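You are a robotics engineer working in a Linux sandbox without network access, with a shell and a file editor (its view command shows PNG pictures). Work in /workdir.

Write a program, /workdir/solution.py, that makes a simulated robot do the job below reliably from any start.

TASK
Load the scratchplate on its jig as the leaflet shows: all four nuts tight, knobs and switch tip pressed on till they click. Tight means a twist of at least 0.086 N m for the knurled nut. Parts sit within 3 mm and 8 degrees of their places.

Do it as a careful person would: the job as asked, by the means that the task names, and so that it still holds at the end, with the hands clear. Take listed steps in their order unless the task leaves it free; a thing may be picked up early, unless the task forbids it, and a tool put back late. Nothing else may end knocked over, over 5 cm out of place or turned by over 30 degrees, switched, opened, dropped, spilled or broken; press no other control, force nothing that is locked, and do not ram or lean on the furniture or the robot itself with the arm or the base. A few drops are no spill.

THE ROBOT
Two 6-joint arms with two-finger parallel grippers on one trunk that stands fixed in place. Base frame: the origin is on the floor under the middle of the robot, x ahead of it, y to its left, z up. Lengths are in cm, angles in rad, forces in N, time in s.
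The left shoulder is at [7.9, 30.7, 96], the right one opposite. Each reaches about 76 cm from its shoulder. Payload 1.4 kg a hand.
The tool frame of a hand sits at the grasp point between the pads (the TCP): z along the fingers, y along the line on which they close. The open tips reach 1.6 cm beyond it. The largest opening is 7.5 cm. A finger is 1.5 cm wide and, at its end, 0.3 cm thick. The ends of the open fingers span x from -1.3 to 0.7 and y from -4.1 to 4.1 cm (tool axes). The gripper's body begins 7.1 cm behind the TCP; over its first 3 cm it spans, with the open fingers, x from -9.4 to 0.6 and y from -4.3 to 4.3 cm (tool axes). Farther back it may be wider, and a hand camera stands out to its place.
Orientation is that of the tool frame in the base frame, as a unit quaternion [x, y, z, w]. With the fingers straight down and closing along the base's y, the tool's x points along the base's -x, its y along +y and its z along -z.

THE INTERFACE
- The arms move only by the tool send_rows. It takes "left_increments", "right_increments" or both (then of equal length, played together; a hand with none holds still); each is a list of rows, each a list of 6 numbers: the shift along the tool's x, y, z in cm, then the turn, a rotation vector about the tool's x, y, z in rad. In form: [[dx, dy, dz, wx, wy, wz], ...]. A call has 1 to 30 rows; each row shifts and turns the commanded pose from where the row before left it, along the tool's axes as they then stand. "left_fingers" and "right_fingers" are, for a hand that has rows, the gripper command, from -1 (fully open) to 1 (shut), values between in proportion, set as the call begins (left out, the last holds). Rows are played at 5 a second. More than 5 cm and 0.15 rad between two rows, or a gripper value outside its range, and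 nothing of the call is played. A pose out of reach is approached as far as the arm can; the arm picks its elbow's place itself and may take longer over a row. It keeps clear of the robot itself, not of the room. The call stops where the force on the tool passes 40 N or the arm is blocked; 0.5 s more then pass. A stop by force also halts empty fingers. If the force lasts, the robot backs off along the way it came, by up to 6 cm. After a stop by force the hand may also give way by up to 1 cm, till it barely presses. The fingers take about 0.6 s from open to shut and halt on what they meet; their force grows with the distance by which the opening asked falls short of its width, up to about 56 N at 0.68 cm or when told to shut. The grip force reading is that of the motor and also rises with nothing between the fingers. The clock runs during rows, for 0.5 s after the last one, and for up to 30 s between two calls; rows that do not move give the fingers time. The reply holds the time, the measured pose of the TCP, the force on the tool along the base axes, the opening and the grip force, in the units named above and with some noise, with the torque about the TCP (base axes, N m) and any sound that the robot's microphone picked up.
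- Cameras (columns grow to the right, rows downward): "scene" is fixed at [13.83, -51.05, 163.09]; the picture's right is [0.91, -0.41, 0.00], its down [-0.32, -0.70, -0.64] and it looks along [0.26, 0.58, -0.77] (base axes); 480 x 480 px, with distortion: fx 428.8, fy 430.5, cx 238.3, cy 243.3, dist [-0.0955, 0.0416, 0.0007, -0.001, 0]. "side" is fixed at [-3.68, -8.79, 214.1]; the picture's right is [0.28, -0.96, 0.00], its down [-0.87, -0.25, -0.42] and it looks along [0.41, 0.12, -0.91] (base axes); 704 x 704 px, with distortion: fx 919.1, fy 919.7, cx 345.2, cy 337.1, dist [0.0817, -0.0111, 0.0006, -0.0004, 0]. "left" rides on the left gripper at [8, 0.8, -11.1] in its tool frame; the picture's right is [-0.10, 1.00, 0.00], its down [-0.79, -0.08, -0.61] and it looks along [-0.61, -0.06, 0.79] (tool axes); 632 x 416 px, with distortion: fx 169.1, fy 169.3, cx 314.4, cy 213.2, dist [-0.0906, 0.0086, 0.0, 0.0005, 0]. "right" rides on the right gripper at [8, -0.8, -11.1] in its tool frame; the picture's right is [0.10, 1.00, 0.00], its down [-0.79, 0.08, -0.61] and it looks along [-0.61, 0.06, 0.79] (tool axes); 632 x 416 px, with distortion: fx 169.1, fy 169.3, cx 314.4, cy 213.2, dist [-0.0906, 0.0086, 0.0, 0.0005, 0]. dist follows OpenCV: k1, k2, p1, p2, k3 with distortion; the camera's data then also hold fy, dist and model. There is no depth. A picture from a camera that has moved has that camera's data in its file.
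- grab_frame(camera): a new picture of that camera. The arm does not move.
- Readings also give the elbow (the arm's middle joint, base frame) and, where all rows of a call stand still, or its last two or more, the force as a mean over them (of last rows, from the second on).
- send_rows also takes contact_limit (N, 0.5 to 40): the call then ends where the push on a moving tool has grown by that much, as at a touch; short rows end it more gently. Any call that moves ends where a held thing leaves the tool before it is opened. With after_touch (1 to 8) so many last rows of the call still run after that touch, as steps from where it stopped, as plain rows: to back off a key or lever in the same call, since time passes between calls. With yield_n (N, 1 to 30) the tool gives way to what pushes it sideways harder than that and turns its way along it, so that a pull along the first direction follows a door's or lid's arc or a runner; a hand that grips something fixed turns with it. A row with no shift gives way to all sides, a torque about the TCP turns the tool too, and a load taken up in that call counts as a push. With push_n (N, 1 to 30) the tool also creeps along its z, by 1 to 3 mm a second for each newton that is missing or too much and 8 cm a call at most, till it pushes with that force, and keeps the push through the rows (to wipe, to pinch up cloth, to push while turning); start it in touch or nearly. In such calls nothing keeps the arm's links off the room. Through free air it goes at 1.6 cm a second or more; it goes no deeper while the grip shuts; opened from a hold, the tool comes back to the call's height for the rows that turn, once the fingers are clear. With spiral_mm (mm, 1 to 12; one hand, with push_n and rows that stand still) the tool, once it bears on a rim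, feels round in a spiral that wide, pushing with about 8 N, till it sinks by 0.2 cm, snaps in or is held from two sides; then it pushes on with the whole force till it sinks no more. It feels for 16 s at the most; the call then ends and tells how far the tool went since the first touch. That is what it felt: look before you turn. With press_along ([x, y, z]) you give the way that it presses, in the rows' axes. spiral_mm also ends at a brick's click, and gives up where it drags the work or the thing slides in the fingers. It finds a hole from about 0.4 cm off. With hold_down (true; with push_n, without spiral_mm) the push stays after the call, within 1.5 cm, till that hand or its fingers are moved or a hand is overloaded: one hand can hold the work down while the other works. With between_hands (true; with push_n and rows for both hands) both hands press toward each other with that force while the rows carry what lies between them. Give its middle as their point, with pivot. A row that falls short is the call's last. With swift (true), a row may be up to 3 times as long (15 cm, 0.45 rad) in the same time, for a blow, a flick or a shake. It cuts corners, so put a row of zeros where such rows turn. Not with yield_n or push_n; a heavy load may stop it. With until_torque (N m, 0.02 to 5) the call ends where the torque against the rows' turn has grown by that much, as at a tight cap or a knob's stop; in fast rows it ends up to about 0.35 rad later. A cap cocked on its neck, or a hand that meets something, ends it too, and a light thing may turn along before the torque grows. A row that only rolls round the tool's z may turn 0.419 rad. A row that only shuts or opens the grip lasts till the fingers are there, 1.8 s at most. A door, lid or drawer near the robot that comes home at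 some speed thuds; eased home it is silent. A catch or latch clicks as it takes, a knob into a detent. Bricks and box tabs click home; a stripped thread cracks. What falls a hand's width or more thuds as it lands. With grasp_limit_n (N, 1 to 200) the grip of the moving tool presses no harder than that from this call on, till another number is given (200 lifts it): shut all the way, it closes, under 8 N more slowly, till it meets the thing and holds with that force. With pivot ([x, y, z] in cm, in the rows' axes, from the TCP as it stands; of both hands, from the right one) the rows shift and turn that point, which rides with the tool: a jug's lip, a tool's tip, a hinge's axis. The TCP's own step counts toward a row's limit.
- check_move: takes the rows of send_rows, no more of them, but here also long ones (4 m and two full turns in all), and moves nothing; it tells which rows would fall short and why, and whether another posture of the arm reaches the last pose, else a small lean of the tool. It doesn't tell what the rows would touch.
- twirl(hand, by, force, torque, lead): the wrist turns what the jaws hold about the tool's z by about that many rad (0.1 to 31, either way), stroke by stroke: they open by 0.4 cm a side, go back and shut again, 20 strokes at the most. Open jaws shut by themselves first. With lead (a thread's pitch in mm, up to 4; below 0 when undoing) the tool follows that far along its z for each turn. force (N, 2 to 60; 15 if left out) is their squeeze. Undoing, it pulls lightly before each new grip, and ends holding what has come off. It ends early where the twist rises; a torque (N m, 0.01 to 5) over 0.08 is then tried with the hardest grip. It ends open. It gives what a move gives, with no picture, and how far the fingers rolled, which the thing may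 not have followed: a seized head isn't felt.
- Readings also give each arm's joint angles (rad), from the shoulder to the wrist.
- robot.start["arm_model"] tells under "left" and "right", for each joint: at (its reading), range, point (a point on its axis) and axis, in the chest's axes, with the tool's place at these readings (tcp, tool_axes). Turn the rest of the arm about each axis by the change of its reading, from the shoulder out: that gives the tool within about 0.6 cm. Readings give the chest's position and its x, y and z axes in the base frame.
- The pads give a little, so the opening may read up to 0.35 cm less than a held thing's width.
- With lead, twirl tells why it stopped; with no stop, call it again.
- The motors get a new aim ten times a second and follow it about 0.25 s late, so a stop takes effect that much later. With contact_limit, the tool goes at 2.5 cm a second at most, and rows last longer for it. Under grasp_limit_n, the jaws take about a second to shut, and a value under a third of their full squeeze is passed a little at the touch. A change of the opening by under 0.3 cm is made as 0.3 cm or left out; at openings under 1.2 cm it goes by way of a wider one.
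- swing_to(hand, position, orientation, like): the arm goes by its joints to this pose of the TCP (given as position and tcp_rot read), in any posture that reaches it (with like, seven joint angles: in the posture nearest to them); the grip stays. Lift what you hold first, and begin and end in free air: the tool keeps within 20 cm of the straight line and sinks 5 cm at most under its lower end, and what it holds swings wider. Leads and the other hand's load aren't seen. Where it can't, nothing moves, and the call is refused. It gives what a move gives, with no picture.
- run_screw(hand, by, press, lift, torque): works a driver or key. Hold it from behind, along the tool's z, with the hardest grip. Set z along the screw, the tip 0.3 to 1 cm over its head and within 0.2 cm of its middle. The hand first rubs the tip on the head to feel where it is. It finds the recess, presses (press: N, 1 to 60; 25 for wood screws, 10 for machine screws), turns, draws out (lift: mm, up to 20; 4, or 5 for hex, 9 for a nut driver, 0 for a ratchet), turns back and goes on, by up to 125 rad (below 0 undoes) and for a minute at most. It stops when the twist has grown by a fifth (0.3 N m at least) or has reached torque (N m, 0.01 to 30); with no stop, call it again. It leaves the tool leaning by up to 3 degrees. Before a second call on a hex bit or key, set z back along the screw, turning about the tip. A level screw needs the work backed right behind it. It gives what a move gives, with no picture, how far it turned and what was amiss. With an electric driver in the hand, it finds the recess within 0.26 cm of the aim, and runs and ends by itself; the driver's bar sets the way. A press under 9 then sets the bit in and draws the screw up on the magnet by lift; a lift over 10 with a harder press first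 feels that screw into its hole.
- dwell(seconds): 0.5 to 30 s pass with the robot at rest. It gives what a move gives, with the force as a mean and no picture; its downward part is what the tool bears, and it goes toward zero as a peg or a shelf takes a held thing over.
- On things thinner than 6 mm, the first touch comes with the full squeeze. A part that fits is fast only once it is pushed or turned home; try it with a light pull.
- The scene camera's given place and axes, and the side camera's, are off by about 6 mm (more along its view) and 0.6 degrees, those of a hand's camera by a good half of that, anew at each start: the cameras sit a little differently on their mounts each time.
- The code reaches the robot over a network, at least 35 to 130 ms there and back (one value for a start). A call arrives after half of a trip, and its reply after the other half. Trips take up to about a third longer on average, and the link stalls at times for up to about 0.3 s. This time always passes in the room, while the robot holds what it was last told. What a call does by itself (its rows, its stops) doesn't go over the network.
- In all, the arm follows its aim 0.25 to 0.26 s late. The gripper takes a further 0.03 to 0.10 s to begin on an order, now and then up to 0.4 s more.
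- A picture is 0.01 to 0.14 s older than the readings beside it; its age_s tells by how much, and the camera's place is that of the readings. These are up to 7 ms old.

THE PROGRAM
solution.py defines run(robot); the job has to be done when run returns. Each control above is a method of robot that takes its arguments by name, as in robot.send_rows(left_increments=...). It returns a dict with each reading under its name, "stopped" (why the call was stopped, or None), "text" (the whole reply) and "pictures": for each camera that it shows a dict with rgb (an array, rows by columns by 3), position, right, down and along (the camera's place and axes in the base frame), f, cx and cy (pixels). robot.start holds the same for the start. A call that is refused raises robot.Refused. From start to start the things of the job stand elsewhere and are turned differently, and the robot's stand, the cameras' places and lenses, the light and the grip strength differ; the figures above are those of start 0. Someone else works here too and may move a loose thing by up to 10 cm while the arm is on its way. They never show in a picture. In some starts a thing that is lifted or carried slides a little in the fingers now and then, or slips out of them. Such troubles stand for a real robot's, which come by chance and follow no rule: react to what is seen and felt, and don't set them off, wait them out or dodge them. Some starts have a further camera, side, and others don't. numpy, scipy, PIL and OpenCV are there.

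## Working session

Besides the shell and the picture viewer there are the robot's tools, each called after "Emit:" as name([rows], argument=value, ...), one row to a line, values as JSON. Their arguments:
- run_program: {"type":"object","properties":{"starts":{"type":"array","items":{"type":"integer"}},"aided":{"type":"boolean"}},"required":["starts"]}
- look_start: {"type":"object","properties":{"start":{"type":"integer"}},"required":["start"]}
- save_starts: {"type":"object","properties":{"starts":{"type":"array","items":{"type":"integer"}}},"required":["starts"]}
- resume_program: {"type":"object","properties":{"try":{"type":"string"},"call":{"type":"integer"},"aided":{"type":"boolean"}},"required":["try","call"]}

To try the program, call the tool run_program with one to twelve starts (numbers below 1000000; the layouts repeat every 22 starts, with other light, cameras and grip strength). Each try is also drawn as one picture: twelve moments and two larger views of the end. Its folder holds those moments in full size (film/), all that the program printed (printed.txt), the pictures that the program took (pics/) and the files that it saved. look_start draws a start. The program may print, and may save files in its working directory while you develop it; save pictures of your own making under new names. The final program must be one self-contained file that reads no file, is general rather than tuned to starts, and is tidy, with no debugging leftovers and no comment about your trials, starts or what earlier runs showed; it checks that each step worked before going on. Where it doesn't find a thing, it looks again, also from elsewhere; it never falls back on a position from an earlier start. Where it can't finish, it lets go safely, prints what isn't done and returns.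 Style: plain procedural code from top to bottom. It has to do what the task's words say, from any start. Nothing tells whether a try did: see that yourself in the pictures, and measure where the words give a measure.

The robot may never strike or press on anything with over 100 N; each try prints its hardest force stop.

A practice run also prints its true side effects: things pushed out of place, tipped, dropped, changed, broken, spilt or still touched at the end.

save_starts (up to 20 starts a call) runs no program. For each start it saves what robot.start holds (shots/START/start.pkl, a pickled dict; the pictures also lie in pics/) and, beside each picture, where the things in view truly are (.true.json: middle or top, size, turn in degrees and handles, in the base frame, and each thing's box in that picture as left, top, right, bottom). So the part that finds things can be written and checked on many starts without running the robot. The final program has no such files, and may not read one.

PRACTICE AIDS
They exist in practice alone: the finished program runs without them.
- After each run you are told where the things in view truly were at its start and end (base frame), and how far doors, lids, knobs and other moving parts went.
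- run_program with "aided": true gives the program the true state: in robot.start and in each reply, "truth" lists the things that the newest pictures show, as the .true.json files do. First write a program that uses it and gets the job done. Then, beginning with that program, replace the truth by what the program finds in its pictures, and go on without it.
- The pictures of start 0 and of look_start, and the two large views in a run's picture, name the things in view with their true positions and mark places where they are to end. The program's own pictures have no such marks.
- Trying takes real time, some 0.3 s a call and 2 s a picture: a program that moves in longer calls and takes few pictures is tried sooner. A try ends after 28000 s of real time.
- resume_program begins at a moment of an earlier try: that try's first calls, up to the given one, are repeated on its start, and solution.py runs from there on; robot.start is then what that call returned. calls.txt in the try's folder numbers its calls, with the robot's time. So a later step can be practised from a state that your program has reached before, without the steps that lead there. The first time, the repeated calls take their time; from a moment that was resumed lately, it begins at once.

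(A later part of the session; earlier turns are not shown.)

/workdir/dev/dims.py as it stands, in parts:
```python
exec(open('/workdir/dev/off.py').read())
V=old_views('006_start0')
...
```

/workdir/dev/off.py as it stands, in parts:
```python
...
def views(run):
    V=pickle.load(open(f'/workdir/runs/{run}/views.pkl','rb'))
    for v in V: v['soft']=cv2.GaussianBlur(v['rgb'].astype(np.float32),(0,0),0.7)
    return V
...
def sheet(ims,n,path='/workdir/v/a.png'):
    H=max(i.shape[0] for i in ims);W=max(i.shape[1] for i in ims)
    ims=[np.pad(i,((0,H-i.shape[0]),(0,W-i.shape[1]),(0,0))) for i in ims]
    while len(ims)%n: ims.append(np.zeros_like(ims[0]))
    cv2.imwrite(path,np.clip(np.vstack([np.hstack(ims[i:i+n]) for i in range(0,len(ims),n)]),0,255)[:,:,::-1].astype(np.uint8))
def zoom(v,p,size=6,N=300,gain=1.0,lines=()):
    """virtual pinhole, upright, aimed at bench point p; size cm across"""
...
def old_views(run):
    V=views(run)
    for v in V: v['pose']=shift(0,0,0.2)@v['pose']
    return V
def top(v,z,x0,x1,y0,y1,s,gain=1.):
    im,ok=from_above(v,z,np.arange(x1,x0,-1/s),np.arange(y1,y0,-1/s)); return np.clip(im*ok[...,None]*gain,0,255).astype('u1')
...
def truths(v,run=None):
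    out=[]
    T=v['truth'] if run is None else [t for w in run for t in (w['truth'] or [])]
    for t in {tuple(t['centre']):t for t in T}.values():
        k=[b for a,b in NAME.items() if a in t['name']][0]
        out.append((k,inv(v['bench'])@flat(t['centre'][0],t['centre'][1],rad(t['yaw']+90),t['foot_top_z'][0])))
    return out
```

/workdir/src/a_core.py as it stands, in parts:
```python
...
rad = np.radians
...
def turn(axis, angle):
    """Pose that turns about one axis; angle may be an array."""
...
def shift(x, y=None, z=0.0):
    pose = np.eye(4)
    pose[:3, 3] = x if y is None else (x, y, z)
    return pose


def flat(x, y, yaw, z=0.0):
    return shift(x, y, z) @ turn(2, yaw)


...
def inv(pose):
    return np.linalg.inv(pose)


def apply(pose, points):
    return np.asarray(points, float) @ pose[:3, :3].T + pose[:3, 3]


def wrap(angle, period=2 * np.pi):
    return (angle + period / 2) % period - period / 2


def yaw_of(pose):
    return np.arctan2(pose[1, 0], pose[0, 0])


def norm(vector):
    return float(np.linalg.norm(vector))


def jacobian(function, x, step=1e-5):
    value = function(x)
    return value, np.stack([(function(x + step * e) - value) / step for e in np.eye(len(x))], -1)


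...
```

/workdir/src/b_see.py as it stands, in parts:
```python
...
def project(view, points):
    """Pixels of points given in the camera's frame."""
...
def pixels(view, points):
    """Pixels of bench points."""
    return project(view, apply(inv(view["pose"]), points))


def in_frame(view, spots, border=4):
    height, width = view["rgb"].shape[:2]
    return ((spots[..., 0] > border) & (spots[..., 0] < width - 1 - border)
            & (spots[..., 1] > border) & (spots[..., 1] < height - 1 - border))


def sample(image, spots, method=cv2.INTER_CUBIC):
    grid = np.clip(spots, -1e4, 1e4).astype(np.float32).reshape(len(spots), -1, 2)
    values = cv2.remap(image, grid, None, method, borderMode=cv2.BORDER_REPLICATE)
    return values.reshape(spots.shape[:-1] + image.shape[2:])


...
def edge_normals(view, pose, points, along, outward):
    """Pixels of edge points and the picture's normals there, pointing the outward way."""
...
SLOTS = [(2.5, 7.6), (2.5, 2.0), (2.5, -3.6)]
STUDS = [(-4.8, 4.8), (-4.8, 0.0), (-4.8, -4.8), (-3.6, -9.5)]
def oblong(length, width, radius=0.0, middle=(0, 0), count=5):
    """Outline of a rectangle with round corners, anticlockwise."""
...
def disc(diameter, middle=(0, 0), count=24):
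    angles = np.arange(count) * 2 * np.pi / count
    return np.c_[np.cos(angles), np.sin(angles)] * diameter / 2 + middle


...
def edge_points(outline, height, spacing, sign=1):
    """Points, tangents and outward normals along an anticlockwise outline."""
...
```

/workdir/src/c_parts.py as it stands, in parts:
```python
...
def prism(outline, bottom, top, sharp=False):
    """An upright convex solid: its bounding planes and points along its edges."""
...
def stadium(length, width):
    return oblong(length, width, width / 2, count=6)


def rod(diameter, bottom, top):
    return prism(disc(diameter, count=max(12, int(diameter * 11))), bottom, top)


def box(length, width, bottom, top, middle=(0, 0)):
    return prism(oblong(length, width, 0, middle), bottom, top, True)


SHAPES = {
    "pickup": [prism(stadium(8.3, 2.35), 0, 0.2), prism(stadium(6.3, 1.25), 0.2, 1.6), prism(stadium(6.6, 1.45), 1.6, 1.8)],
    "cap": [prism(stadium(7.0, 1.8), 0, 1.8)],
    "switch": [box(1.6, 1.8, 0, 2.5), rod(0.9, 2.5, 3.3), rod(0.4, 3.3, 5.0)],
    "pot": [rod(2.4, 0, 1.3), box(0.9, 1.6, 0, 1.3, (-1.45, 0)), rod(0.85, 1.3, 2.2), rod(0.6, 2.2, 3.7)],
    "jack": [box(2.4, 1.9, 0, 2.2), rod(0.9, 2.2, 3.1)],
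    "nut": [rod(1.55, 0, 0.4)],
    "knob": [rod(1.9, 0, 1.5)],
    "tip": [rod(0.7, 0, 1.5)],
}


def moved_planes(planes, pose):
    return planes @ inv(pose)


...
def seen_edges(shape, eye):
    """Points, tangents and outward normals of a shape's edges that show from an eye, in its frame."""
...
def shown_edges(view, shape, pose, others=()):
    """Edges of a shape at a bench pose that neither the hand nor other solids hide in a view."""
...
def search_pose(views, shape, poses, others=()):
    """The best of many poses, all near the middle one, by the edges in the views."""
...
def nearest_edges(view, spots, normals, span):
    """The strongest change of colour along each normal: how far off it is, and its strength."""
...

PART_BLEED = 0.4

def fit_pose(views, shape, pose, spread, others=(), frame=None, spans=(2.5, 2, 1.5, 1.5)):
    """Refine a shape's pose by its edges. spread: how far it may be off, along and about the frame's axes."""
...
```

View /workdir/v/a.png

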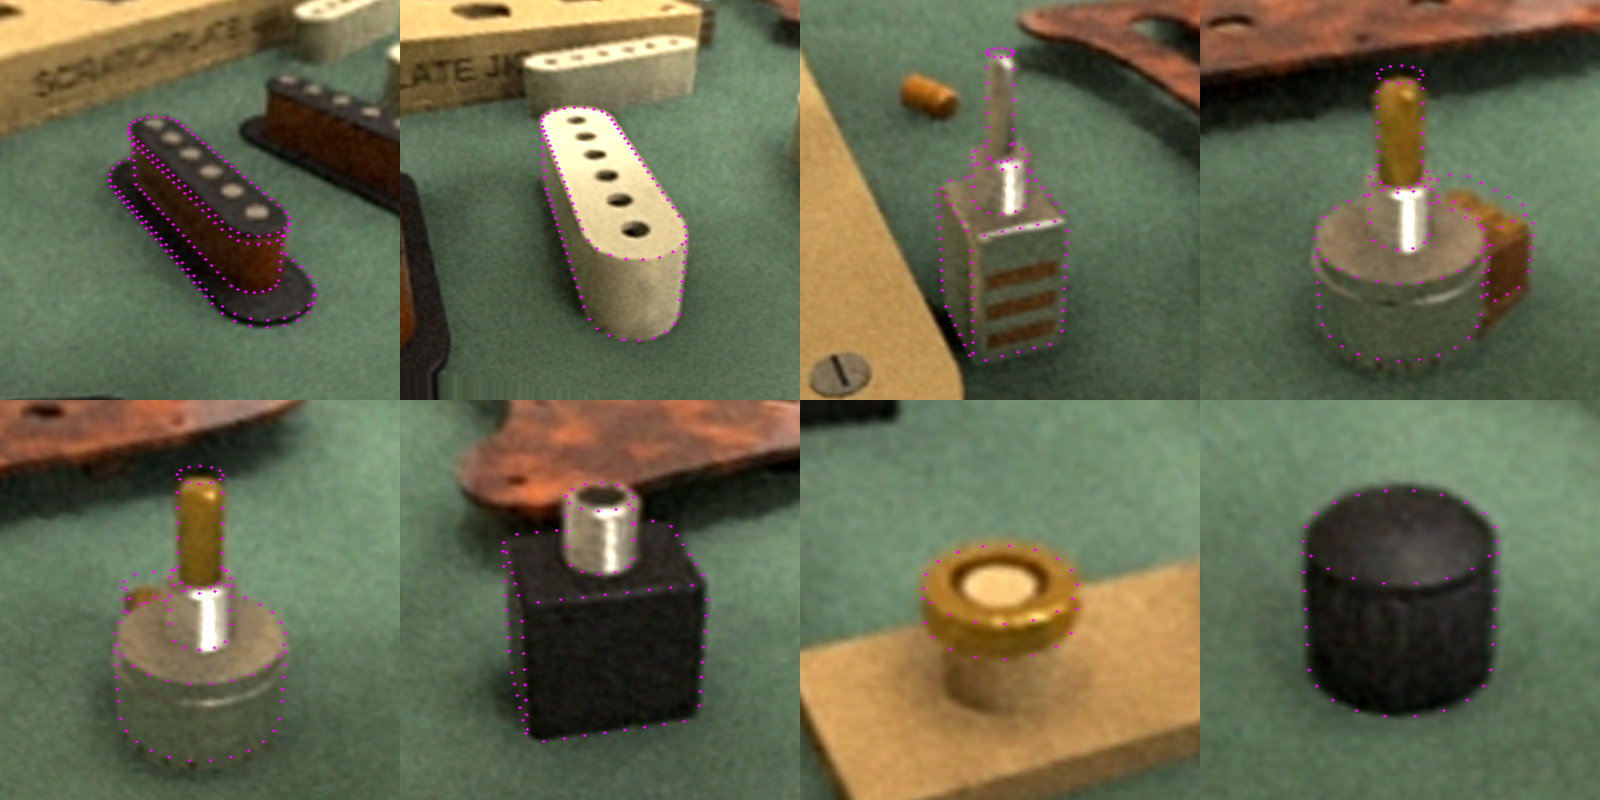

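```bash
cd /workdir; cat > dev/inst.py <<'EOF'
exec(open('/workdir/dev/off.py').read())
out={}
for run in sorted(os.listdir('runs')):
    if not run.startswith(('006_start0','008','007_start3','007_start18')): continue
    V=views(run) if run.startswith('008') else old_views(run)
    T=truths(V[0],V)
    VV=[v for v in V if v['fixed']]
    g=np.arange(-2,2.01,0.15)
    offs=[]
    for k,P in T:
        if k in('cap',):
            Q,sc=search_pose(VV,SHAPES[k],np.array([shift(x,y,0)@P for x in g for y in g])); offs.append((Q[:2,3]-P[:2,3]))
    o=np.median(offs,0); L=[]
    g=np.arange(-.6,.61,0.1)
    for k,P in T:
        P=shift(*o)@P
        if k=='plate': L.append((k,P,0));continue
        Q,sc=search_pose(VV,SHAPES[k],np.array([shift(x,y,0)@P for x in g for y in g]))
        Q,q=fit_pose(VV,SHAPES[k],Q,np.array([.3,.3,0,0,0,.005]))
        L.append((k,Q,sc))
    print(run,o,' '.join('%s%.2f'%(k[:2],s) for k,_,s in L))
    out[run]=L
pickle.dump(out,open('dev/inst.pkl','wb'))
EOF
time python3 dev/inst.py
cat > dev/dims2.py <<'EOF'
exec(open('/workdir/dev/off.py').read())
I=pickle.load(open('dev/inst.pkl','rb'))
M={'pickup':(lambda a:[prism(stadium(a[0],a[1]),0,a[2]),prism(stadium(a[3],a[4]),a[2],a[5]),prism(stadium(a[6],a[7]),a[5],a[8])],[8.3,2.35,.2,6.3,1.25,1.6,6.6,1.45,1.8]),
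'cap':(lambda a:[prism(stadium(a[0],a[1]),0,a[2])],[7,1.8,1.8]),
'switch':(lambda a:[box(a[0],a[1],0,a[2]),rod(a[3],a[2],a[4]),rod(a[5],a[4],a[6])],[1.6,1.8,2.5,.9,3.3,.4,4.9]),
'pot':(lambda a:[rod(a[0],0,a[1]),box(a[2]-1,a[3],0,a[4],(-(a[2]+1)/2,0)),rod(a[5],a[1],a[6]),rod(a[7],a[6],a[8])],[2.4,1.3,1.9,1.6,1.1,.85,2.2,.6,3.6]),
'jack':(lambda a:[box(a[0],a[1],0,a[2]),rod(a[3],a[2],a[4])],[2.4,1.9,2.2,.9,3.1]),
'nut':(lambda a:[rod(a[0],a[1],a[2])],[1.55,0,.4]),'knob':(lambda a:[rod(a[0],0,a[1])],[1.9,1.5])}
D={r:[v for v in (views(r) if r.startswith('008') else old_views(r)) if v['fixed']] for r in list(I)[:8]}
for kind,(f,a) in M.items():
    a=np.array(a,float)+0.0013;a0=a.copy();inst=[[r,P] for r in D for k,P,s in I[r] if k==kind]
    for it in range(3):
        S=f(a);Sd=[f(a+1e-5*e) for e in np.eye(len(a))];H=np.eye(len(a)+1)*25;b=np.r_[(a-a0)*25,0];n=0
        for e in inst:
            VV=[v for v in D[e[0]] if norm(v['pose'][:3,3]-e[1][:3,3])<27]
            e[1],q=fit_pose(VV,S,e[1],np.array([.3,.3,0,0,0,.005]),spans=(1.5,))
            for v in VV:
                eye=apply(inv(e[1]),v['pose'][:3,3]);full=seen_edges(S,eye);Fd=[seen_edges(s,eye) for s in Sd]
                if any(len(x)!=len(full) for x in Fd): continue
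                rows=shown_edges(v,full,e[1])
                if len(rows)<len(full): continue
                into=inv(v['pose'])@e[1];sp,no=edge_normals(v,into,*rows.transpose(1,0,2))
                away,st=nearest_edges(v,sp,no,1.5);B=PART_BLEED;PART_BLEED=B+1;db=nearest_edges(v,sp,no,1.5)[0]-away;PART_BLEED=B
                J=np.stack([((project(v,apply(into,x[:,0]))-sp)*no).sum(1)/1e-5 for x in Fd]+[-db],1)
                Jp=jacobian(lambda t:(project(v,apply(inv(v['pose'])@shift(t[0],t[1],0)@e[1],rows[:,0]))*no).sum(1),np.zeros(2))[1]
                w=np.clip((st-2.5)/8,0,1)/(1+(away/.45)**2);A=np.c_[J,Jp];HH=A.T@(w[:,None]*A);bb=-A.T@(w*away);m=len(a)+1
                HH[m:,m:]+=np.eye(2)*10;K=HH[:m,m:]@inv(HH[m:,m:]);H+=HH[:m,:m]-K@HH[m:,:m];b+=bb[:m]-K@bb[m:];n+=1
        d=-np.linalg.solve(H,b);d0=-np.linalg.solve(H[:-1,:-1],b[:-1]);a=a+d0
    print(kind,n,a,'free bleed',d)
EOF
time python3 dev/dims2.py
```

```text
006_start0 [0.25 1.  ] pi0.68 ca0.79 pi0.69 ca0.76 pi0.68 ca0.81 sw0.20 po0.36 po0.37 ja0.64 pl0.00 nu0.55 nu0.47 nu0.46 nu0.49 kn0.56
007_start18 [0.1 0.4] pi0.69 ca0.86 pi0.62 ca0.83 pi0.68 ca0.79 sw0.36 po0.22 po0.39 ja0.67 pl0.00 nu0.63 nu0.59 nu0.60 nu0.58 kn0.73 pi0.63 pi0.69
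007_start3 [ 0.4  -0.35] pi0.59 ca0.77 pi0.63 ca0.76 pi0.64 ca0.74 sw0.32 po0.37 po0.45 ja0.64 pl0.00 nu0.57 nu0.59 nu0.59 nu0.53 kn0.76
008_start23 [ 0.4  -0.05] pi0.72 ca0.78 pi0.66 ca0.77 pi0.79 ca0.83 sw0.36 po0.21 po0.34 ja0.61 pl0.00 nu0.59 nu0.59 nu0.50 nu0.42 kn0.78
008_start24 [-0.35  0.4 ] pi0.68 ca0.67 pi0.63 ca0.75 pi0.62 ca0.73 sw0.28 po0.35 po0.23 ja0.46 pl0.00 nu0.49 nu0.53 nu0.50 nu0.43 kn0.66
008_start26 [ 0.1 -0.2] pi0.66 ca0.80 pi0.60 ca0.79 pi0.67 ca0.80 sw0.27 po0.45 po0.32 ja0.58 pl0.00 nu0.57 nu0.58 nu0.61 nu0.57 kn0.52
008_start27 [0.55 0.1 ] pi0.59 ca0.75 pi0.67 ca0.79 pi0.74 ca0.77 sw0.31 po0.38 po0.32 ja0.47 pl0.00 nu0.62 nu0.61 nu0.63 nu0.55 kn0.81
008_start28 [ 0.1 -0.2] pi0.56 ca0.72 pi0.60 ca0.59 pi0.63 ca0.66 sw0.23 po0.24 po0.27 ja0.43 pl0.00 nu0.48 nu0.49 nu0.59 nu0.69 kn0.73
008_start30 [ 0.1  -0.05] pi0.65 ca0.76 pi0.68 ca0.78 pi0.67 ca0.80 sw0.34 po0.29 po0.40 ja0.64 pl0.00 nu0.60 nu0.53 nu0.53 nu0.49 kn0.73
008_start31 [ 0.25 -0.5 ] pi0.71 ca0.72 pi0.74 ca0.81 pi0.77 ca0.83 sw0.35 po0.46 po0.25 ja0.51 pl0.00 nu0.68 nu0.66 nu0.64 nu0.58 kn0.84
008_start32 [-0.65  1.  ] pi0.64 ca0.82 pi0.72 ca0.70 pi0.67 ca0.76 sw0.30 po0.43 po0.26 ja0.62 pl0.00 nu0.60 nu0.54 nu0.62 nu0.58 kn0.75
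008_start33 [-0.05  0.25] pi0.64 ca0.78 pi0.62 ca0.76 pi0.69 ca0.75 sw0.25 po0.32 po0.32 ja0.56 pl0.00 nu0.54 nu0.54 nu0.57 nu0.59 kn0.71
008_start35 [-0.5  -1.25] pi0.62 ca0.72 pi0.74 ca0.74 pi0.71 ca0.78 sw0.34 po0.45 po0.32 ja0.58 pl0.00 nu0.59 nu0.59 nu0.60 nu0.58 kn0.76
008_start36 [ 0.25 -0.05] pi0.68 ca0.83 pi0.74 ca0.82 pi0.73 ca0.82 sw0.34 po0.52 po0.37 ja0.60 pl0.00 nu0.50 nu0.50 nu0.54 nu0.51 kn0.71
008_start43 [-0.95  0.1 ] pi0.54 ca0.82 pi0.67 ca0.75 pi0.63 ca0.82 sw0.34 po0.27 po0.31 ja0.61 pl0.00 nu0.59 nu0.59 nu0.62 nu0.57 kn0.69
pickup 46 [8.408 2.475 0.119 6.478 1.268 1.698 6.601 1.384 1.849] free bleed [-0.011 -0.027 -0.039 -0.005 -0.005  0.027 -0.03   0.012 -0.015 -0.297]
cap 76 [6.978 1.849 1.819] free bleed [-0.008 -0.005  0.003  0.036]
switch 33 [1.517 1.758 2.536 0.863 3.306 0.379 4.925] free bleed [-0.012 -0.007  0.006 -0.01  -0.001 -0.005  0.005  0.002]
pot 55 [2.381 1.292 1.889 1.556 1.179 0.854 2.235 0.592 3.629] free bleed [ 0.012 -0.006  0.003 -0.008 -0.008  0.001 -0.015 -0.011 -0.    -0.146]
jack 34 [2.351 1.843 2.17  0.917 3.066] free bleed [-0.001 -0.002  0.004 -0.001 -0.014  0.048]
nut 133 [1.516 0.095 0.471] free bleed [ 0.011  0.022 -0.009 -0.223]
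knob 17 [1.912 1.424] free bleed [-0.017 -0.029 -0.126]
real	0m29.507s
user	0m29.460s
sys	0m0.240s

real	0m11.748s
user	0m11.003s
sys	0m0.948s
```

```bash
cd /workdir; python3 - <<'EOF'
s=open('src/c_parts.py').read()
a=s.index('SHAPES = {');b=s.index('def moved_planes')
s=s[:a]+'''SHAPES = {
    "pickup": [prism(stadium(8.36, 2.42), 0, 0.12), prism(stadium(6.47, 1.26), 0.12, 1.7),
               prism(stadium(6.6, 1.39), 1.7, 1.85)],
    "cap": [prism(stadium(6.98, 1.84), 0, 1.82)],
    "switch": [box(1.53, 1.76, 0, 2.53), rod(0.87, 2.53, 3.32), rod(0.38, 3.32, 4.93)],
    "pot": [rod(2.38, 0, 1.3), box(0.9, 1.56, 0, 1.18, (-1.44, 0)), rod(0.86, 1.3, 2.23), rod(0.59, 2.23, 3.63)],
    "jack": [box(2.35, 1.85, 0, 2.18), rod(0.91, 2.18, 3.07)],
    "nut": [rod(1.52, 0, 0.38)],
    "knob": [rod(1.9, 0, 1.43)],
    "tip": [rod(0.7, 0, 1.5)],
}


'''+s[b:]
s=s.replace("PART_BLEED = 0.4","PART_BLEED = 0.33")
open('src/c_parts.py','w').write(s)
EOF
python3 - <<'EOF'
exec(open('/workdir/dev/off.py').read())
I=pickle.load(open('dev/inst.pkl','rb'))
ims=[]
for run in [r for r in I if r.startswith('008')][:9]:
    V=views(run)
    for kind in ('switch','pot','jack'):
        P=[P for k,P,s in I[run] if k==kind][0]
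        ok=[v for v in V if len(shown_edges(v,SHAPES[kind],P))>0.95*len(seen_edges(SHAPES[kind],apply(inv(P),v['pose'][:3,3])))]
        ok.sort(key=lambda v:norm(v['pose'][:3,3]-P[:3,3]))
        for v in [ok[0],ok[len(ok)//3],ok[len(ok)//2],ok[-2]][:{'switch':4,'pot':4,'jack':2}[kind]]: ims.append(zoom(v,apply(P,[0,0,1.8]),7,128))
sheet(ims,10)
EOF
```

```text
(no output)
```

View /workdir/v/a.png

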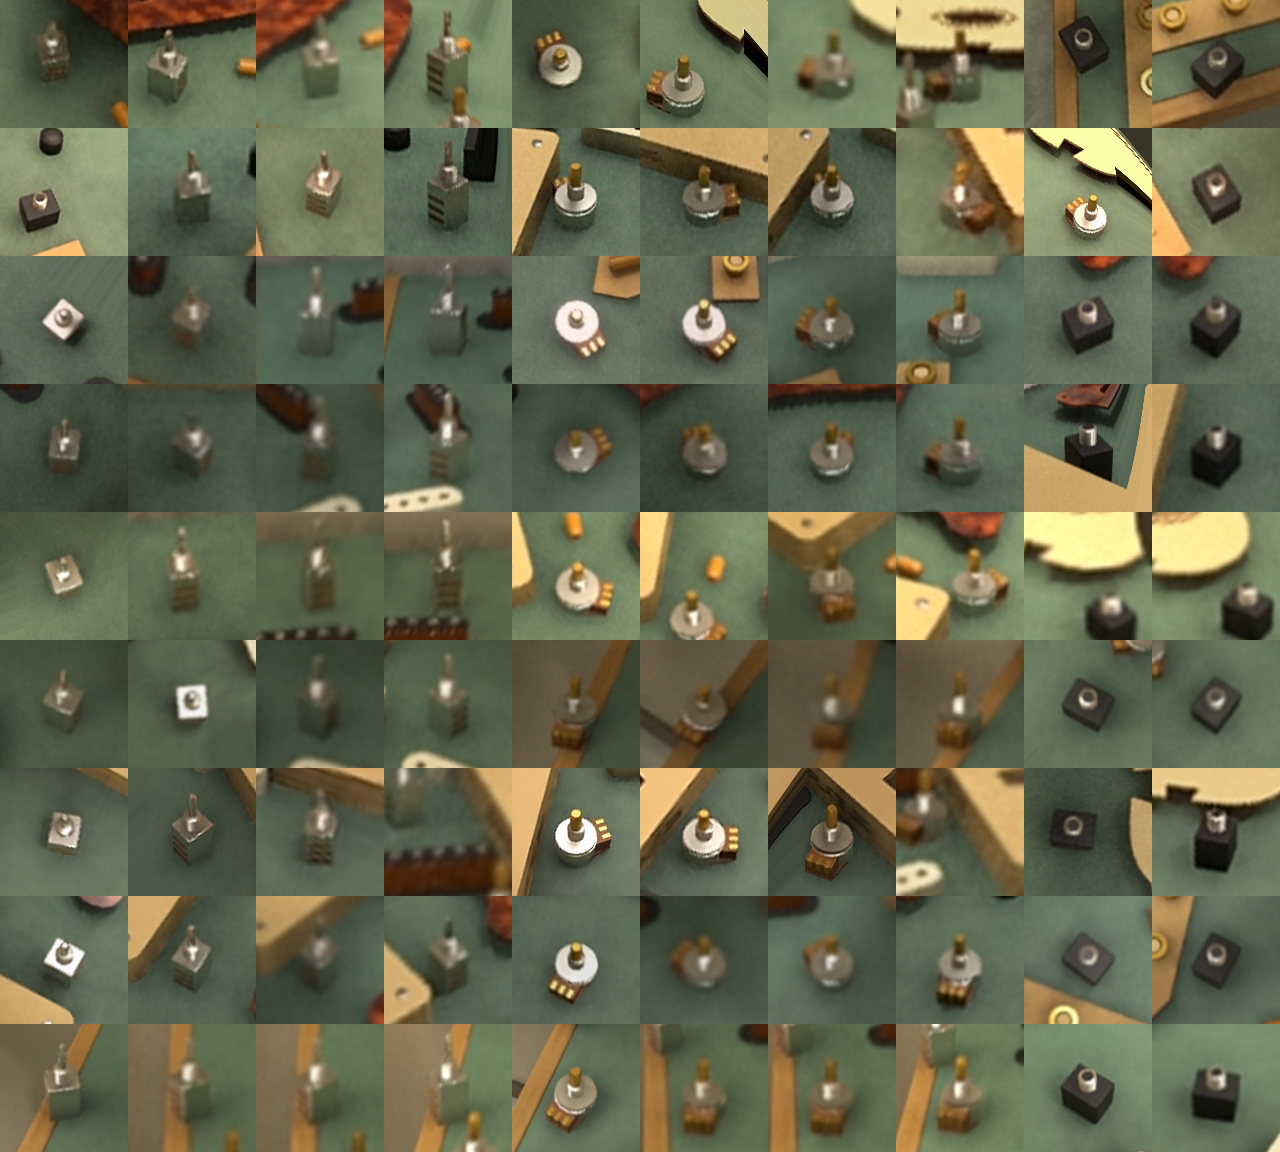

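```bash
cd /workdir; cat >> src/c_parts.py <<'EOF'


# ------------------------------------------------------------ finding them

def tints(view):
    """Lightness, redness and blueness of each pixel, as logarithms, against the green bench top."""
    if "tints" not in view:
        logs = np.log(view["soft"] + 6)
        values = np.dstack([logs.mean(2), logs[..., 0] - logs[..., 1], logs[..., 2] - logs[..., 1]])
        green = values[(view["hidden"] == 0) & (values[..., 1] + values[..., 2] < -0.25) & (values[..., 1] < -0.08)]
        view["tints"] = values - (np.median(green, 0) if len(green) > 500 else [4.5, -0.27, -0.22]).astype(np.float32)
        view["green"] = (len(green), np.median(green, 0))
    return view["tints"]
EOF
cat > dev/col.py <<'EOF'
exec(open('/workdir/dev/off.py').read())
I=pickle.load(open('dev/inst.pkl','rb'))
ring=lambda d,z,n=8:[(*p,z) for p in disc(d,count=n)]
PR={'captop':('cap',[(x,y,1.82) for x in(-2,-1,0,1,2) for y in(-.6,.6)]),'capmid':('cap',[(x,0,.6) for x in(-2.5,0,2.5)]),
'flange':('pickup',[(x,0,.12) for x in(-3.8,3.8)]),'pickmid':('pickup',[(x,0,.5) for x in(-2,-1,0,1,2)]),'picktop':('pickup',[(x,0,1.85) for x in np.arange(-2.5,2.6,.3)]),
'swtop':('switch',[(x,y,2.53) for x in(-.5,.5) for y in(-.6,.6)]),'swbush':('switch',[(0,0,3.0)]),'swmid':('switch',[(0,0,.8)]),'swlever':('switch',[(0,0,4.4)]),
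'pottop':('pot',ring(1.6,1.3)),'shaft':('pot',[(0,0,3.0),(0,0,3.3)]),'lug':('pot',[(-1.55,y,1.1) for y in(-.4,0,.4)]),'potbush':('pot',[(0,0,1.9)]),
'jack':('jack',[(x,y,1.5) for x in(-.8,.8) for y in(-.5,.5)]),'jbush':('jack',[(0,0,2.8)]),'knob':('knob',[(0,0,.9),(0,0,1.4)]),'nut':('nut',ring(1.25,.38)),
'strip':('nut',[(x,1.9,-.8) for x in(-.9,.9)]),'plate':('plate',[(x,y,.2) for x in(-6,-3,1,4) for y in(4.8,-.8)])}
S={k:[] for k in list(PR)+['jig','table','lip']};G=[]
for run in I:
    V=views(run) if run.startswith('008') else old_views(run)
    for v in V:
        t=tints(v);G.append(v['green'][1])
        def add(name,pts):
            sp=pixels(v,pts);ok=in_frame(v,sp)&(sample(v['hidden'],sp,0)==0)&(np.linalg.norm(pts-v['pose'][:3,3],axis=1)<32)&(apply(inv(v['pose']),pts)[:,2]>1)
            S[name]+=list(sample(t,sp,1)[ok])
        if not v['fixed']: continue
        for n,(k,pts) in PR.items():
            for kk,P,s in I[run]:
                if kk==k: add(n,apply(P,pts))
        add('jig',np.array([(x,y,2.6) for x in(-7.5,-2.5,5) for y in(-7,-11.5)]))
        add('lip',np.array([(-25.6,y,0) for y in range(-40,20,7)]))
        add('table',np.array([(x,y,0) for x in range(-24,-9,3) for y in range(-44,20,4)],float))
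print(np.percentile(G,[0,5,50,95,100],axis=0))
np.set_printoptions(precision=2)
for k,x in S.items(): x=np.array(x);print('%-8s'%k,len(x),*[np.percentile(x[:,i],[5,25,50,75,95]) for i in range(3)])
EOF
python3 dev/col.py
```

```text
[[ 4.142 -0.2   -0.305]
 [ 4.289 -0.178 -0.29 ]
 [ 4.599 -0.158 -0.228]
 [ 4.841 -0.096 -0.166]
 [ 4.956 -0.084 -0.158]]
captop   2810 [0.41 0.63 0.72 0.79 0.89] [0.16 0.22 0.24 0.26 0.27] [-0.03  0.    0.02  0.04  0.09]
capmid   801 [-0.43  0.2   0.57  0.72  0.87] [0.17 0.22 0.24 0.26 0.28] [-0.18 -0.03  0.01  0.04  0.09]
flange   449 [-1.36 -1.04 -0.7  -0.43 -0.2 ] [0.17 0.2  0.21 0.24 0.31] [-0.01  0.1   0.14  0.16  0.18]
pickmid  1169 [-1.4  -1.17 -0.8  -0.34  0.36] [0.19 0.22 0.28 0.74 0.85] [-0.87 -0.57  0.08  0.14  0.17]
picktop  4018 [-1.   -0.61 -0.25  0.13  0.79] [0.16 0.21 0.24 0.26 0.29] [0.   0.05 0.09 0.15 0.21]
swtop    448 [-0.22  0.04  0.22  0.44  0.83] [0.16 0.2  0.22 0.25 0.28] [-0.03  0.01  0.06  0.1   0.17]
swbush   115 [0.   0.27 0.49 0.62 0.79] [0.17 0.2  0.21 0.23 0.25] [0.03 0.08 0.11 0.13 0.17]
swmid    104 [-0.6  -0.38 -0.17  0.26  0.69] [0.04 0.11 0.19 0.24 0.37] [-0.24 -0.11 -0.04  0.05  0.14]
swlever  117 [-0.27 -0.17 -0.06  0.06  0.31] [0.13 0.18 0.21 0.26 0.34] [-0.14 -0.08 -0.05 -0.01  0.07]
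pottop   1468 [-0.25  0.01  0.21  0.51  0.89] [0.16 0.21 0.24 0.27 0.34] [-0.2   0.01  0.06  0.11  0.18]
shaft    393 [-0.61 -0.49 -0.37 -0.22  0.47] [0.26 0.38 0.42 0.46 0.52] [-0.98 -0.83 -0.66 -0.52 -0.26]
lug      530 [-0.44 -0.18  0.    0.19  0.57] [0.26 0.37 0.45 0.49 0.54] [-0.54 -0.42 -0.35 -0.25 -0.  ]
potbush  188 [-0.19  0.13  0.33  0.5   0.7 ] [0.21 0.22 0.25 0.27 0.38] [-0.39 -0.01  0.07  0.1   0.14]
jack     421 [-1.55 -1.24 -0.77 -0.41  0.19] [0.14 0.19 0.21 0.23 0.27] [-0.07  0.03  0.1   0.15  0.17]
jbush    117 [-0.35 -0.03  0.31  0.57  0.78] [0.19 0.2  0.21 0.23 0.26] [0.07 0.11 0.13 0.15 0.18]
knob     129 [-0.88 -0.6  -0.4  -0.25 -0.07] [0.18 0.21 0.22 0.23 0.25] [-0.05  0.14  0.16  0.17  0.18]
nut      3117 [-0.31 -0.09  0.15  0.43  0.71] [0.21 0.35 0.42 0.46 0.5 ] [-0.67 -0.56 -0.47 -0.38 -0.13]
strip    790 [-0.1   0.13  0.25  0.34  0.46] [0.34 0.39 0.4  0.42 0.45] [-0.3  -0.27 -0.26 -0.23 -0.18]
plate    531 [-0.67 -0.55 -0.43 -0.27  0.04] [0.63 0.8  0.87 0.92 0.98] [-0.55 -0.36 -0.26 -0.17 -0.05]
jig      723 [0.13 0.39 0.51 0.59 0.71] [0.33 0.35 0.36 0.37 0.4 ] [-0.28 -0.24 -0.22 -0.2  -0.18]
table    6064 [-0.78 -0.21 -0.02  0.11  0.5 ] [-0.02 -0.    0.01  0.05  0.41] [-0.27 -0.02  0.    0.01  0.06]
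lip      375 [-0.35 -0.02  0.12  0.27  0.39] [0.28 0.45 0.47 0.49 0.51] [-0.42 -0.35 -0.31 -0.28  0.01]
```

```bash
cd /workdir; python3 - <<'EOF'
s=open('src/c_parts.py').read()
s=s.replace('''(values[..., 1] + values[..., 2] < -0.25) & (values[..., 1] < -0.08)]''','''(values[..., 1] + values[..., 2] < -0.2) & (values[..., 1] < -0.02)]''').replace("[4.5, -0.27, -0.22]).astype(np.float32)","np.array([4.6, -0.15, -0.23])).astype(np.float32)").replace('''        view["green"] = (len(green), np.median(green, 0))\n''','')
open('src/c_parts.py','w').write(s)
EOF
python3 - <<'EOF'
exec(open('/workdir/dev/off.py').read())
xs=np.arange(-10,10,.05);ys=np.arange(-14,14,.05)
G=np.stack([*np.meshgrid(xs,ys,indexing='ij'),np.full((len(xs),len(ys)),1.4)],-1)+[0,-32,0]
A=0;W=0;C=0
for run in ('007_start3','008_start23','008_start26','008_start27','008_start31','008_start32','008_start43'):
    for v in (views(run) if run.startswith('008') else old_views(run)):
        if not v['fixed']: continue
        sp=pixels(v,G);ok=in_frame(v,sp)&(sample(v['hidden'],sp,0)==0)
        d=np.linalg.norm(G-v['pose'][:3,3],axis=-1);w=ok*(v['pose'][2,3]/d)**3/d**2
        t=sample(tints(v),sp,1);A=A+w*t[...,1];W=W+w;C=C+w[...,None]*sample(v['soft'],sp,1)
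M=(A/W);im=(C/W[...,None]*1.5).clip(0,255).astype('u1').copy()
cs,h=cv2.findContours((M>0.47).astype('u1'),cv2.RETR_CCOMP,cv2.CHAIN_APPROX_NONE)
for c in sorted(cs,key=len,reverse=True)[:8]:
    p=c[:,0,::-1]*.05+[-10,-14]
    print(len(c),p.min(0),p.max(0),(p.min(0)+p.max(0))/2,p.max(0)-p.min(0))
c=max(cs,key=len)[:,0].astype('f4')
from scipy.ndimage import gaussian_filter1d
c=gaussian_filter1d(c,3,axis=0,mode='wrap')
a=cv2.approxPolyDP(c,0.9,True)[:,0]
p=a[:,::-1]*.05+[-10,-14];print(len(p),cv2.contourArea(p.astype('f4'),True));print([tuple(map(float,q)) for q in p.round(2)])
cv2.polylines(im,[np.round(a*16).astype('i4')],True,(0,255,255),1,cv2.LINE_AA,4)
sheet([cv2.resize(im[::-1,::-1],None,fx=1.5,fy=1.5)],1)
EOF
```

```text
1428 [ -8.15 -11.9 ] [ 8.15 12.5 ] [0.  0.3] [16.3 24.4]
276 [-0.8   6.65] [5.5 8.6] [2.35  7.625] [6.3  1.95]
270 [-0.55  1.05] [5.65 3.  ] [2.55  2.025] [6.2  1.95]
264 [-0.5 -4.5] [ 5.5 -2.6] [ 2.5  -3.55] [6.  1.9]
9 [-3.7 -9.5] [-3.5 -9.3] [-3.6 -9.4] [0.2 0.2]
63 300.8024013835634
[(6.95, 11.35), (6.5, 11.45), (5.7, 11.41), (5.25, 11.19), (4.45, 10.56), (2.95, 10.18), (1.75, 10.1), (-1.2, 10.1), (-2.3, 10.27), (-3.65, 10.64), (-4.5, 11.18), (-5.5, 12.1), (-6.2, 12.42), (-6.7, 12.5), (-7.35, 12.39), (-7.74, 12.18), (-8.03, 11.8), (-8.14, 11.45), (-8.14, 10.85), (-7.72, 8.9), (-7.64, 7.5), (-7.5, 6.5), (-7.55, 4.05), (-7.45, 2.25), (-7.55, 1.25), (-7.51, -0.4), (-7.6, -2.85), (-7.5, -3.9), (-7.54, -5.05), (-7.33, -7.0), (-6.89, -8.85), (-6.55, -9.9), (-5.85, -10.85), (-4.95, -11.53), (-4.0, -11.86), (-3.3, -11.9), (-2.2, -11.76), (-1.65, -11.49), (-1.34, -11.15), (-1.19, -10.85), (-0.5, -8.45), (-0.26, -7.85), (0.08, -7.21), (0.55, -6.88), (1.45, -6.57), (2.05, -6.46), (7.0, -6.33), (7.5, -6.15), (7.86, -5.75), (8.03, -5.2), (8.14, -4.15), (8.15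, -3.2), (8.06, -2.2), (8.15, -0.7), (8.0, 0.85), (7.99, 3.4), (7.85, 4.7), (7.85, 7.3), (7.75, 8.3), (7.79, 9.45), (7.68, 10.4), (7.58, 10.75), (7.34, 11.09)]
```

View /workdir/v/a.png

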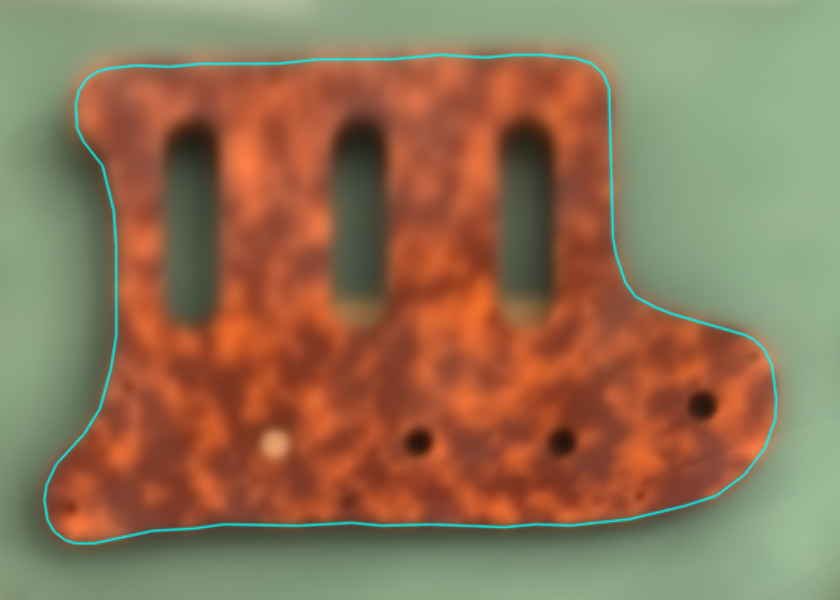

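```bash
cd /workdir; python3 - <<'EOF'
s=open('src/c_parts.py').read()
s=s.replace('''def moved_planes''','''PLATE_OUTLINE = np.array([
    (6.95, 11.4), (6.4, 11.52), (5.7, 11.45), (5.25, 11.22), (4.45, 10.6), (2.95, 10.2), (1.75, 10.13), (-1.2, 10.13),
    (-2.3, 10.28), (-3.65, 10.68), (-4.5, 11.22), (-5.5, 12.12), (-6.2, 12.48), (-6.7, 12.56), (-7.35, 12.44),
    (-7.76, 12.2), (-8.03, 11.8), (-8.13, 11.2), (-7.72, 8.9), (-7.52, 6.5), (-7.52, -5.05), (-7.33, -7.0),
    (-6.9, -8.85), (-6.55, -9.9), (-5.85, -10.9), (-4.95, -11.58), (-4.0, -11.92), (-3.3, -11.98), (-2.2, -11.82),
    (-1.63, -11.52), (-1.2, -10.9), (-0.48, -8.45), (0.08, -7.24), (0.55, -6.9), (1.45, -6.58), (2.05, -6.48),
    (7.0, -6.37), (7.5, -6.18), (7.88, -5.77), (8.13, -4.5), (8.12, -0.7), (7.78, 9.45), (7.6, 10.75), (7.35, 11.12)])
PLATE_HOLES = [stadium(7.1, 1.92) + slot for slot in SLOTS] + [disc(1.0, stud, 12) for stud in STUDS]
PLATE_THICKNESS = 0.2
SHAPES["plate"] = np.vstack([edge_points(PLATE_OUTLINE, PLATE_THICKNESS * 0.75, 0.6)]
                            + [edge_points(hole, PLATE_THICKNESS * 0.75, 0.35, -1) for hole in PLATE_HOLES])


def moved_planes''')
s+='''

COLOURS = {
    "green": ((0.0, 0.0, 0.0), (0.6, 0.06, 0.06)),
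    "cream": ((0.65, 0.24, 0.02), (0.25, 0.06, 0.07)),
    "black": ((-0.9, 0.22, 0.12), (0.5, 0.07, 0.10)),
    "steel": ((0.3, 0.22, 0.08), (0.45, 0.06, 0.09)),
    "brass": ((-0.1, 0.43, -0.55), (0.5, 0.10, 0.25)),
    "shell": ((-0.4, 0.85, -0.28), (0.5, 0.22, 0.25)),
    "coil": ((-1.0, 0.72, -0.55), (0.5, 0.25, 0.35)),
    "amber": ((0.0, 0.66, -0.75), (0.5, 0.14, 0.3)),
}


def likeness(values, colours):
    """From 0 to 1: how much tints look like the nearest of some colours."""
    return np.max([np.exp(-0.3 * (((values - COLOURS[name][0]) / COLOURS[name][1]) ** 2).sum(-1))
                   for name in colours.split()], 0)


# What shows of each kind: colours, height, filled outline, holes in it, weight.
PATCHES = {
    "plate": [("shell", 1.4, PLATE_OUTLINE, PLATE_HOLES, 1.0)],
    "cap": [("cream", 1.8, stadium(7.0, 1.8), [], 1.0)],
    "pickup": [("black coil", 0.3, stadium(8.3, 2.3), [], 0.9), ("steel", 1.9, stadium(6.0, 0.6), [], 0.6)],
    "jack": [("black", 1.9, oblong(2.35, 1.85), [], 0.8), ("steel", 2.8, disc(0.9), [], 0.6)],
    "pot": [("steel", 1.3, disc(2.3), [], 0.8), ("brass", 3.1, disc(0.6), [], 0.5),
            ("brass coil", 1.1, oblong(0.7, 1.5, 0, (-1.55, 0)), [], 0.5)],
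    "knob": [("black", 1.3, disc(1.9), [], 1.3)],
    "nut": [("brass", 1.75, disc(1.5), [disc(0.8)], 1.3)],
    "switch": [("steel", 2.55, oblong(1.55, 1.75), [], 0.9), ("steel", 3.2, disc(0.8), [], 0.5)],
    "tip": [("amber", 0.4, oblong(1.5, 0.7), [], 1.3)],
}
COUNTS = {"plate": 1, "cap": 3, "pickup": 3, "jack": 1, "pot": 2, "knob": 2, "nut": 4, "switch": 1, "tip": 1}
PERIODS = {"plate": 2 * np.pi, "pot": 2 * np.pi, "knob": 0.0, "nut": 0.0}
REST_HEIGHTS = {"plate": 1.2, "nut": 1.38, "tip": 0.35}
CELL = 0.2
LYING = turn(1, np.pi / 2) @ shift(0, 0, -0.75)


def resting(kind, x, y, yaw):
    """Pose of a loose part as it lies about on the bench."""
    return flat(x, y, yaw, REST_HEIGHTS.get(kind, 0.0)) @ (LYING if kind == "tip" else np.eye(4))


def colour_layer(views, colours, height, xs, ys):
    """For a level grid: how much its points look like some colours, in the mean over the views."""
    grid = np.stack([*np.meshgrid(xs, ys, indexing="ij"), np.full((len(xs), len(ys)), height)], -1).astype(np.float32)
    total, weights = 0.0, 2e-5
    for view in views:
        points = apply(inv(view["pose"]), grid)
        spots = project(view, points)
        distance = np.linalg.norm(points, axis=-1)
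        valid = (points[..., 2] > 1) & in_frame(view, spots, 2) & (sample(view["hidden"], spots, cv2.INTER_NEAREST) == 0)
        weight = valid * (view["pose"][2, 3] - height) / distance ** 3
        if colours not in view:
            view[colours] = likeness(tints(view), colours).astype(np.float32)
        total, weights = total + weight * sample(view[colours], spots, cv2.INTER_LINEAR), weights + weight
    return (total / weights).astype(np.float32)


def stencil(outline, holes, yaw):
    """Weights that sum the inside of an outline and subtract a band round it."""
    half = int(np.linalg.norm(outline, axis=1).max() / CELL) + 5
    fine = np.zeros((8 * half + 4,) * 2, np.uint8)
    for shape, value in [(outline, 255)] + [(hole, 0) for hole in holes]:
        spots = (shape @ turn(2, yaw)[:2, :2].T / CELL + half) * 4 + 1.5
        cv2.fillPoly(fine, [np.round(spots[:, ::-1] * 16).astype(np.int32)], value, shift=4)
    band = cv2.dilate(fine, cv2.getStructuringElement(cv2.MORPH_ELLIPSE, (29, 29))) - cv2.dilate(fine, np.ones((5, 5)))
    inside, band = (cv2.resize(mask.astype(np.float32), None, fx=0.25, fy=0.25, interpolation=cv2.INTER_AREA)
                    for mask in (fine, band))
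    return inside / inside.sum() - band / band.sum()


def candidates(views, kind, region, count):
    """The places in a region (x from, x to, y from, y to) whose colours look most like a kind."""
    margin = 14 if kind == "plate" else 5
    xs, ys = (np.arange(low - margin, high + margin, CELL) for low, high in (region[:2], region[2:]))
    layers = [colour_layer(views, colours, height, xs, ys) for colours, height, *_ in PATCHES[kind]]
    yaws = np.arange(0, PERIODS.get(kind, np.pi) + 1e-3, rad(4 if kind == "plate" else 10))
    best, best_yaw = np.full(layers[0].shape, -9.0), np.zeros(layers[0].shape)
    for yaw in yaws:
        scores = sum(weight * cv2.filter2D(layer, -1, stencil(outline, holes, yaw))
                     for layer, (_, _, outline, holes, weight) in zip(layers, PATCHES[kind]))
        best_yaw[scores > best] = yaw
        best = np.maximum(best, scores)
    edge = int(margin / CELL)
    best[:edge], best[-edge:], best[:, :edge], best[:, -edge:] = -9, -9, -9, -9
    found = []
    for _ in range(count):
        i, j = np.unravel_index(np.argmax(best), best.shape)
        found.append((float(best[i, j]), xs[i], ys[j], best_yaw[i, j]))
        best[max(0, i - 7):i + 8, max(0, j - 7):j + 8] = -9
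    return found
'''
open('src/c_parts.py','w').write(s)
EOF
cat > dev/det.py <<'EOF'
exec(open('/workdir/dev/off.py').read())
import time
I=pickle.load(open('dev/inst.pkl','rb'))
ims=[]
for run in [r for r in I if r.startswith('008')][int(sys.argv[1])::2]:
    V=views(run);t=time.time();line=run[9:]
    for kind in COUNTS:
        C=candidates(V,kind,(-27.5,16,-52,20),COUNTS[kind]+3)
        T=[P for k,P,s in I[run] if k==kind]
        line+=' |'+kind[:3]
        for sc,x,y,yaw in C[:COUNTS[kind]+1]:
            ok=[P for P in T if norm(P[:2,3]-(x,y))<0.8]
            line+=' %.2f%s'%(sc,'' if ok else '(%.0f,%.0f)'%(x,y))
            if ok and kind in('switch','pot','jack') and abs(wrap(yaw_of(ok[0])-yaw,PERIODS.get(kind,np.pi)))>0.3: line+='Y'
    print(line,'%.0fs'%(time.time()-t))
EOF
export OMP_NUM_THREADS=1 OPENBLAS_NUM_THREADS=1; (python3 dev/det.py 0 > /tmp/a & python3 dev/det.py 1 > /tmp/b; wait; cat /tmp/a /tmp/b)
```

```text
23 |pla 0.49 0.33(-0,-30) |cap 0.64 0.46 0.45(-22,-3) 0.41 |pic 0.66 0.61 0.46(-14,10) 0.44(-17,9) |jac 0.47 0.46(-14,10) |pot 0.52 0.48(-13,-41) 0.36(-27,-8) |kno 0.72(-16,-17) 0.59 0.48(-13,11) |nut 0.32(-26,19) 0.31(-11,-36) 0.28(-12,-41) 0.28(-27,-11) 0.28(-25,-6) |swi 0.52(-13,-25) 0.46(-11,-32) |tip 0.39(-11,-37) 0.25(-26,19) 5s
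26 |pla 0.66 0.38(0,-38) |cap 0.73 0.71 0.68 0.47(-13,-8) |pic 0.65 0.61 0.59 0.45(-17,13) |jac 0.67 0.39(-13,14) |pot 0.97 0.77 0.39(-24,-18) |kno 0.63(-22,-44) 0.49(-11,-18) 0.47 |nut 0.33 0.31(-15,-38) 0.30 0.28(-16,-32) 0.27 |swi 0.72 0.57(-11,-18) |tip 0.76(-16,-32) 0.25(-25,12) 4s
28 |pla 0.49 0.28(-2,-32) |cap 0.40(-16,-5) 0.35 0.33 0.28(-18,-5) |pic 0.50 0.45 0.45 0.41(-19,-0) |jac 0.49(-23,-41) 0.36(-15,-41) |pot 0.36 0.34(-24,-13) 0.31 |kno 0.68(-14,-42) 0.64 0.44(-23,-42) |nut 0.30(-25,-13) 0.30(-25,-8) 0.29(-25,-5) 0.28(-25,-11) 0.28(-25,-3) |swi 0.58Y 0.42(-23,-41) |tip 0.33(-5,-17) 0.24(-26,13) 4s
31 |pla 0.54 0.34(-0,-30) |cap 0.72 0.58 0.50 0.48(-21,-7) |pic 0.67 0.60 0.53 0.48(-24,-19) |jac 0.46(-17,-43) 0.41(-15,-19) |pot 0.80 0.71 0.38(-23,-16) |kno 0.88 0.51(-11,-42) 0.47(-20,15) |nut 0.33(-27,-10) 0.33(-27,-17) 0.32(-27,-15) 0.31(-27,-19) 0.29(-27,-14) |swi 0.68 0.43(-22,-7) |tip 0.55(-12,-29) 0.31(-12,-5) 5s
33 |pla 0.56 0.32(3,-32) |cap 0.68 0.59 0.57 0.48(-13,-7) |pic 0.59 0.59 0.55 0.43(-14,7) |jac 0.61 0.37(-23,-15) |pot 0.98 0.96 0.33(-7,-37) |kno 0.85(-23,-14) 0.65 0.53(-12,-19) |nut 0.41 0.39 0.39 0.32(-11,-30) 0.31(-13,-41) |swi 0.62 0.54(-14,-42) |tip 0.63(-11,-30) 0.33(-23,-7) 5s
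36 |pla 0.50 0.36(1,-36) |cap 0.60 0.55 0.41(-19,-2) 0.39(-14,-10) |pic 0.65 0.63 0.47 0.45(-15,6) |jac 0.43 0.36(-16,-38) |pot 0.54 0.48 0.39(-27,11) |kno 0.63 0.43(-12,-41) 0.42(-11,-35) |nut 0.34(-25,5) 0.33(-25,7) 0.33(-25,9) 0.32(-25,3) 0.32(-23,-13) |swi 0.40 0.38(-11,-34) |tip 0.77(-23,-13) 0.28(-25,9) 4s
24 |pla 0.53 0.32(-1,-28) |cap 0.63 0.55 0.52 0.43(-19,-4) |pic 0.63 0.49 0.42(-12,11) 0.38(-14,14) |jac 0.36 0.35(-15,15) |pot 0.65 0.43Y 0.26(-19,-5) |kno 0.59(-14,-21) 0.47 0.37(-12,12) |nut 0.21(-8,12) 0.21(-14,-2) 0.20(-26,18) 0.19 0.18(-25,-15) |swi 0.43 0.35(-12,-10) |tip 0.78(-14,-2) 0.22(-25,8) 4s
27 |pla 0.66 0.37(0,-37) |cap 0.74 0.70 0.66 0.48(-24,-4) |pic 0.64 0.63 0.61 0.47(-21,10) |jac 0.64 0.38(-13,-43) |pot 0.97 0.81 0.40(-24,-4) |kno 0.82 0.72(-12,-43) 0.52(1,-16) |nut 0.33(-11,-26) 0.32 0.30(-25,2) 0.30(-25,-6) 0.30(-25,-12) |swi 0.68 0.59(1,-16) |tip 0.78(-16,-35) 0.27(-25,13) 4s
30 |pla 0.65 0.38(2,-36) |cap 0.74 0.69 0.65 0.47(-24,-4) |pic 0.61 0.54 0.52 0.46(-12,12) |jac 0.67 0.34(-18,-43) |pot 1.01 0.55 0.39(-24,-3) |kno 0.65(-18,-43) 0.58 0.47(-14,-25) |nut 0.36(-25,-1) 0.34(-25,8) 0.33(-25,12) 0.33(-25,11) 0.33(-25,7) |swi 0.65 0.54(-14,-24) |tip 0.73(-13,-31) 0.29(-13,-20) 5s
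32 |pla 0.67 0.39(-0,-37) |cap 0.63 0.60 0.53 0.42(-18,-40) |pic 0.65 0.59 0.55 0.44(-19,-2) |jac 0.63 0.35(-12,-25) |pot 0.83 0.72 0.35(-27,-22) |kno 0.83(-11,-25) 0.74 0.42(-17,-27) |nut 0.35(-25,1) 0.35(-25,13) 0.34(-25,10) 0.34(-25,4) 0.34(-25,14) |swi 0.72 0.57(-17,-27) |tip 0.82(-13,-30) 0.28(-25,13) 5s
35 |pla 0.61 0.37(2,-36) |cap 0.63 0.58 0.58 0.42(-13,5) |pic 0.67 0.64 0.57 0.44(-16,-11) |jac 0.70 0.38(-15,-36) |pot 1.00 0.64Y 0.38(-24,-14) |kno 0.83(-15,-36) 0.69 0.54(-11,-43) |nut 0.30 0.30(-25,-18) 0.30 0.28(-25,-14) 0.26(-25,-16) |swi 0.71 0.56(-11,-43) |tip 0.73(-10,-19) 0.26(-25,8) 5s
43 |pla 0.69 0.39(-0,-37) |cap 0.76 0.71 0.60 0.49(-21,-11) |pic 0.61 0.55 0.48 0.43(-19,1) |jac 0.70 0.37(-13,-12) |pot 0.67 0.65Y 0.41(-24,14) |kno 0.83(-13,-12) 0.83 0.53(-13,-7) |nut 0.35 0.32(-25,-22) 0.30(-25,-21) 0.30(-25,-19) 0.28(-25,-8) |swi 0.72 0.54(-13,-7) |tip 0.87(-14,-23) 0.26(-25,19) 4s
```

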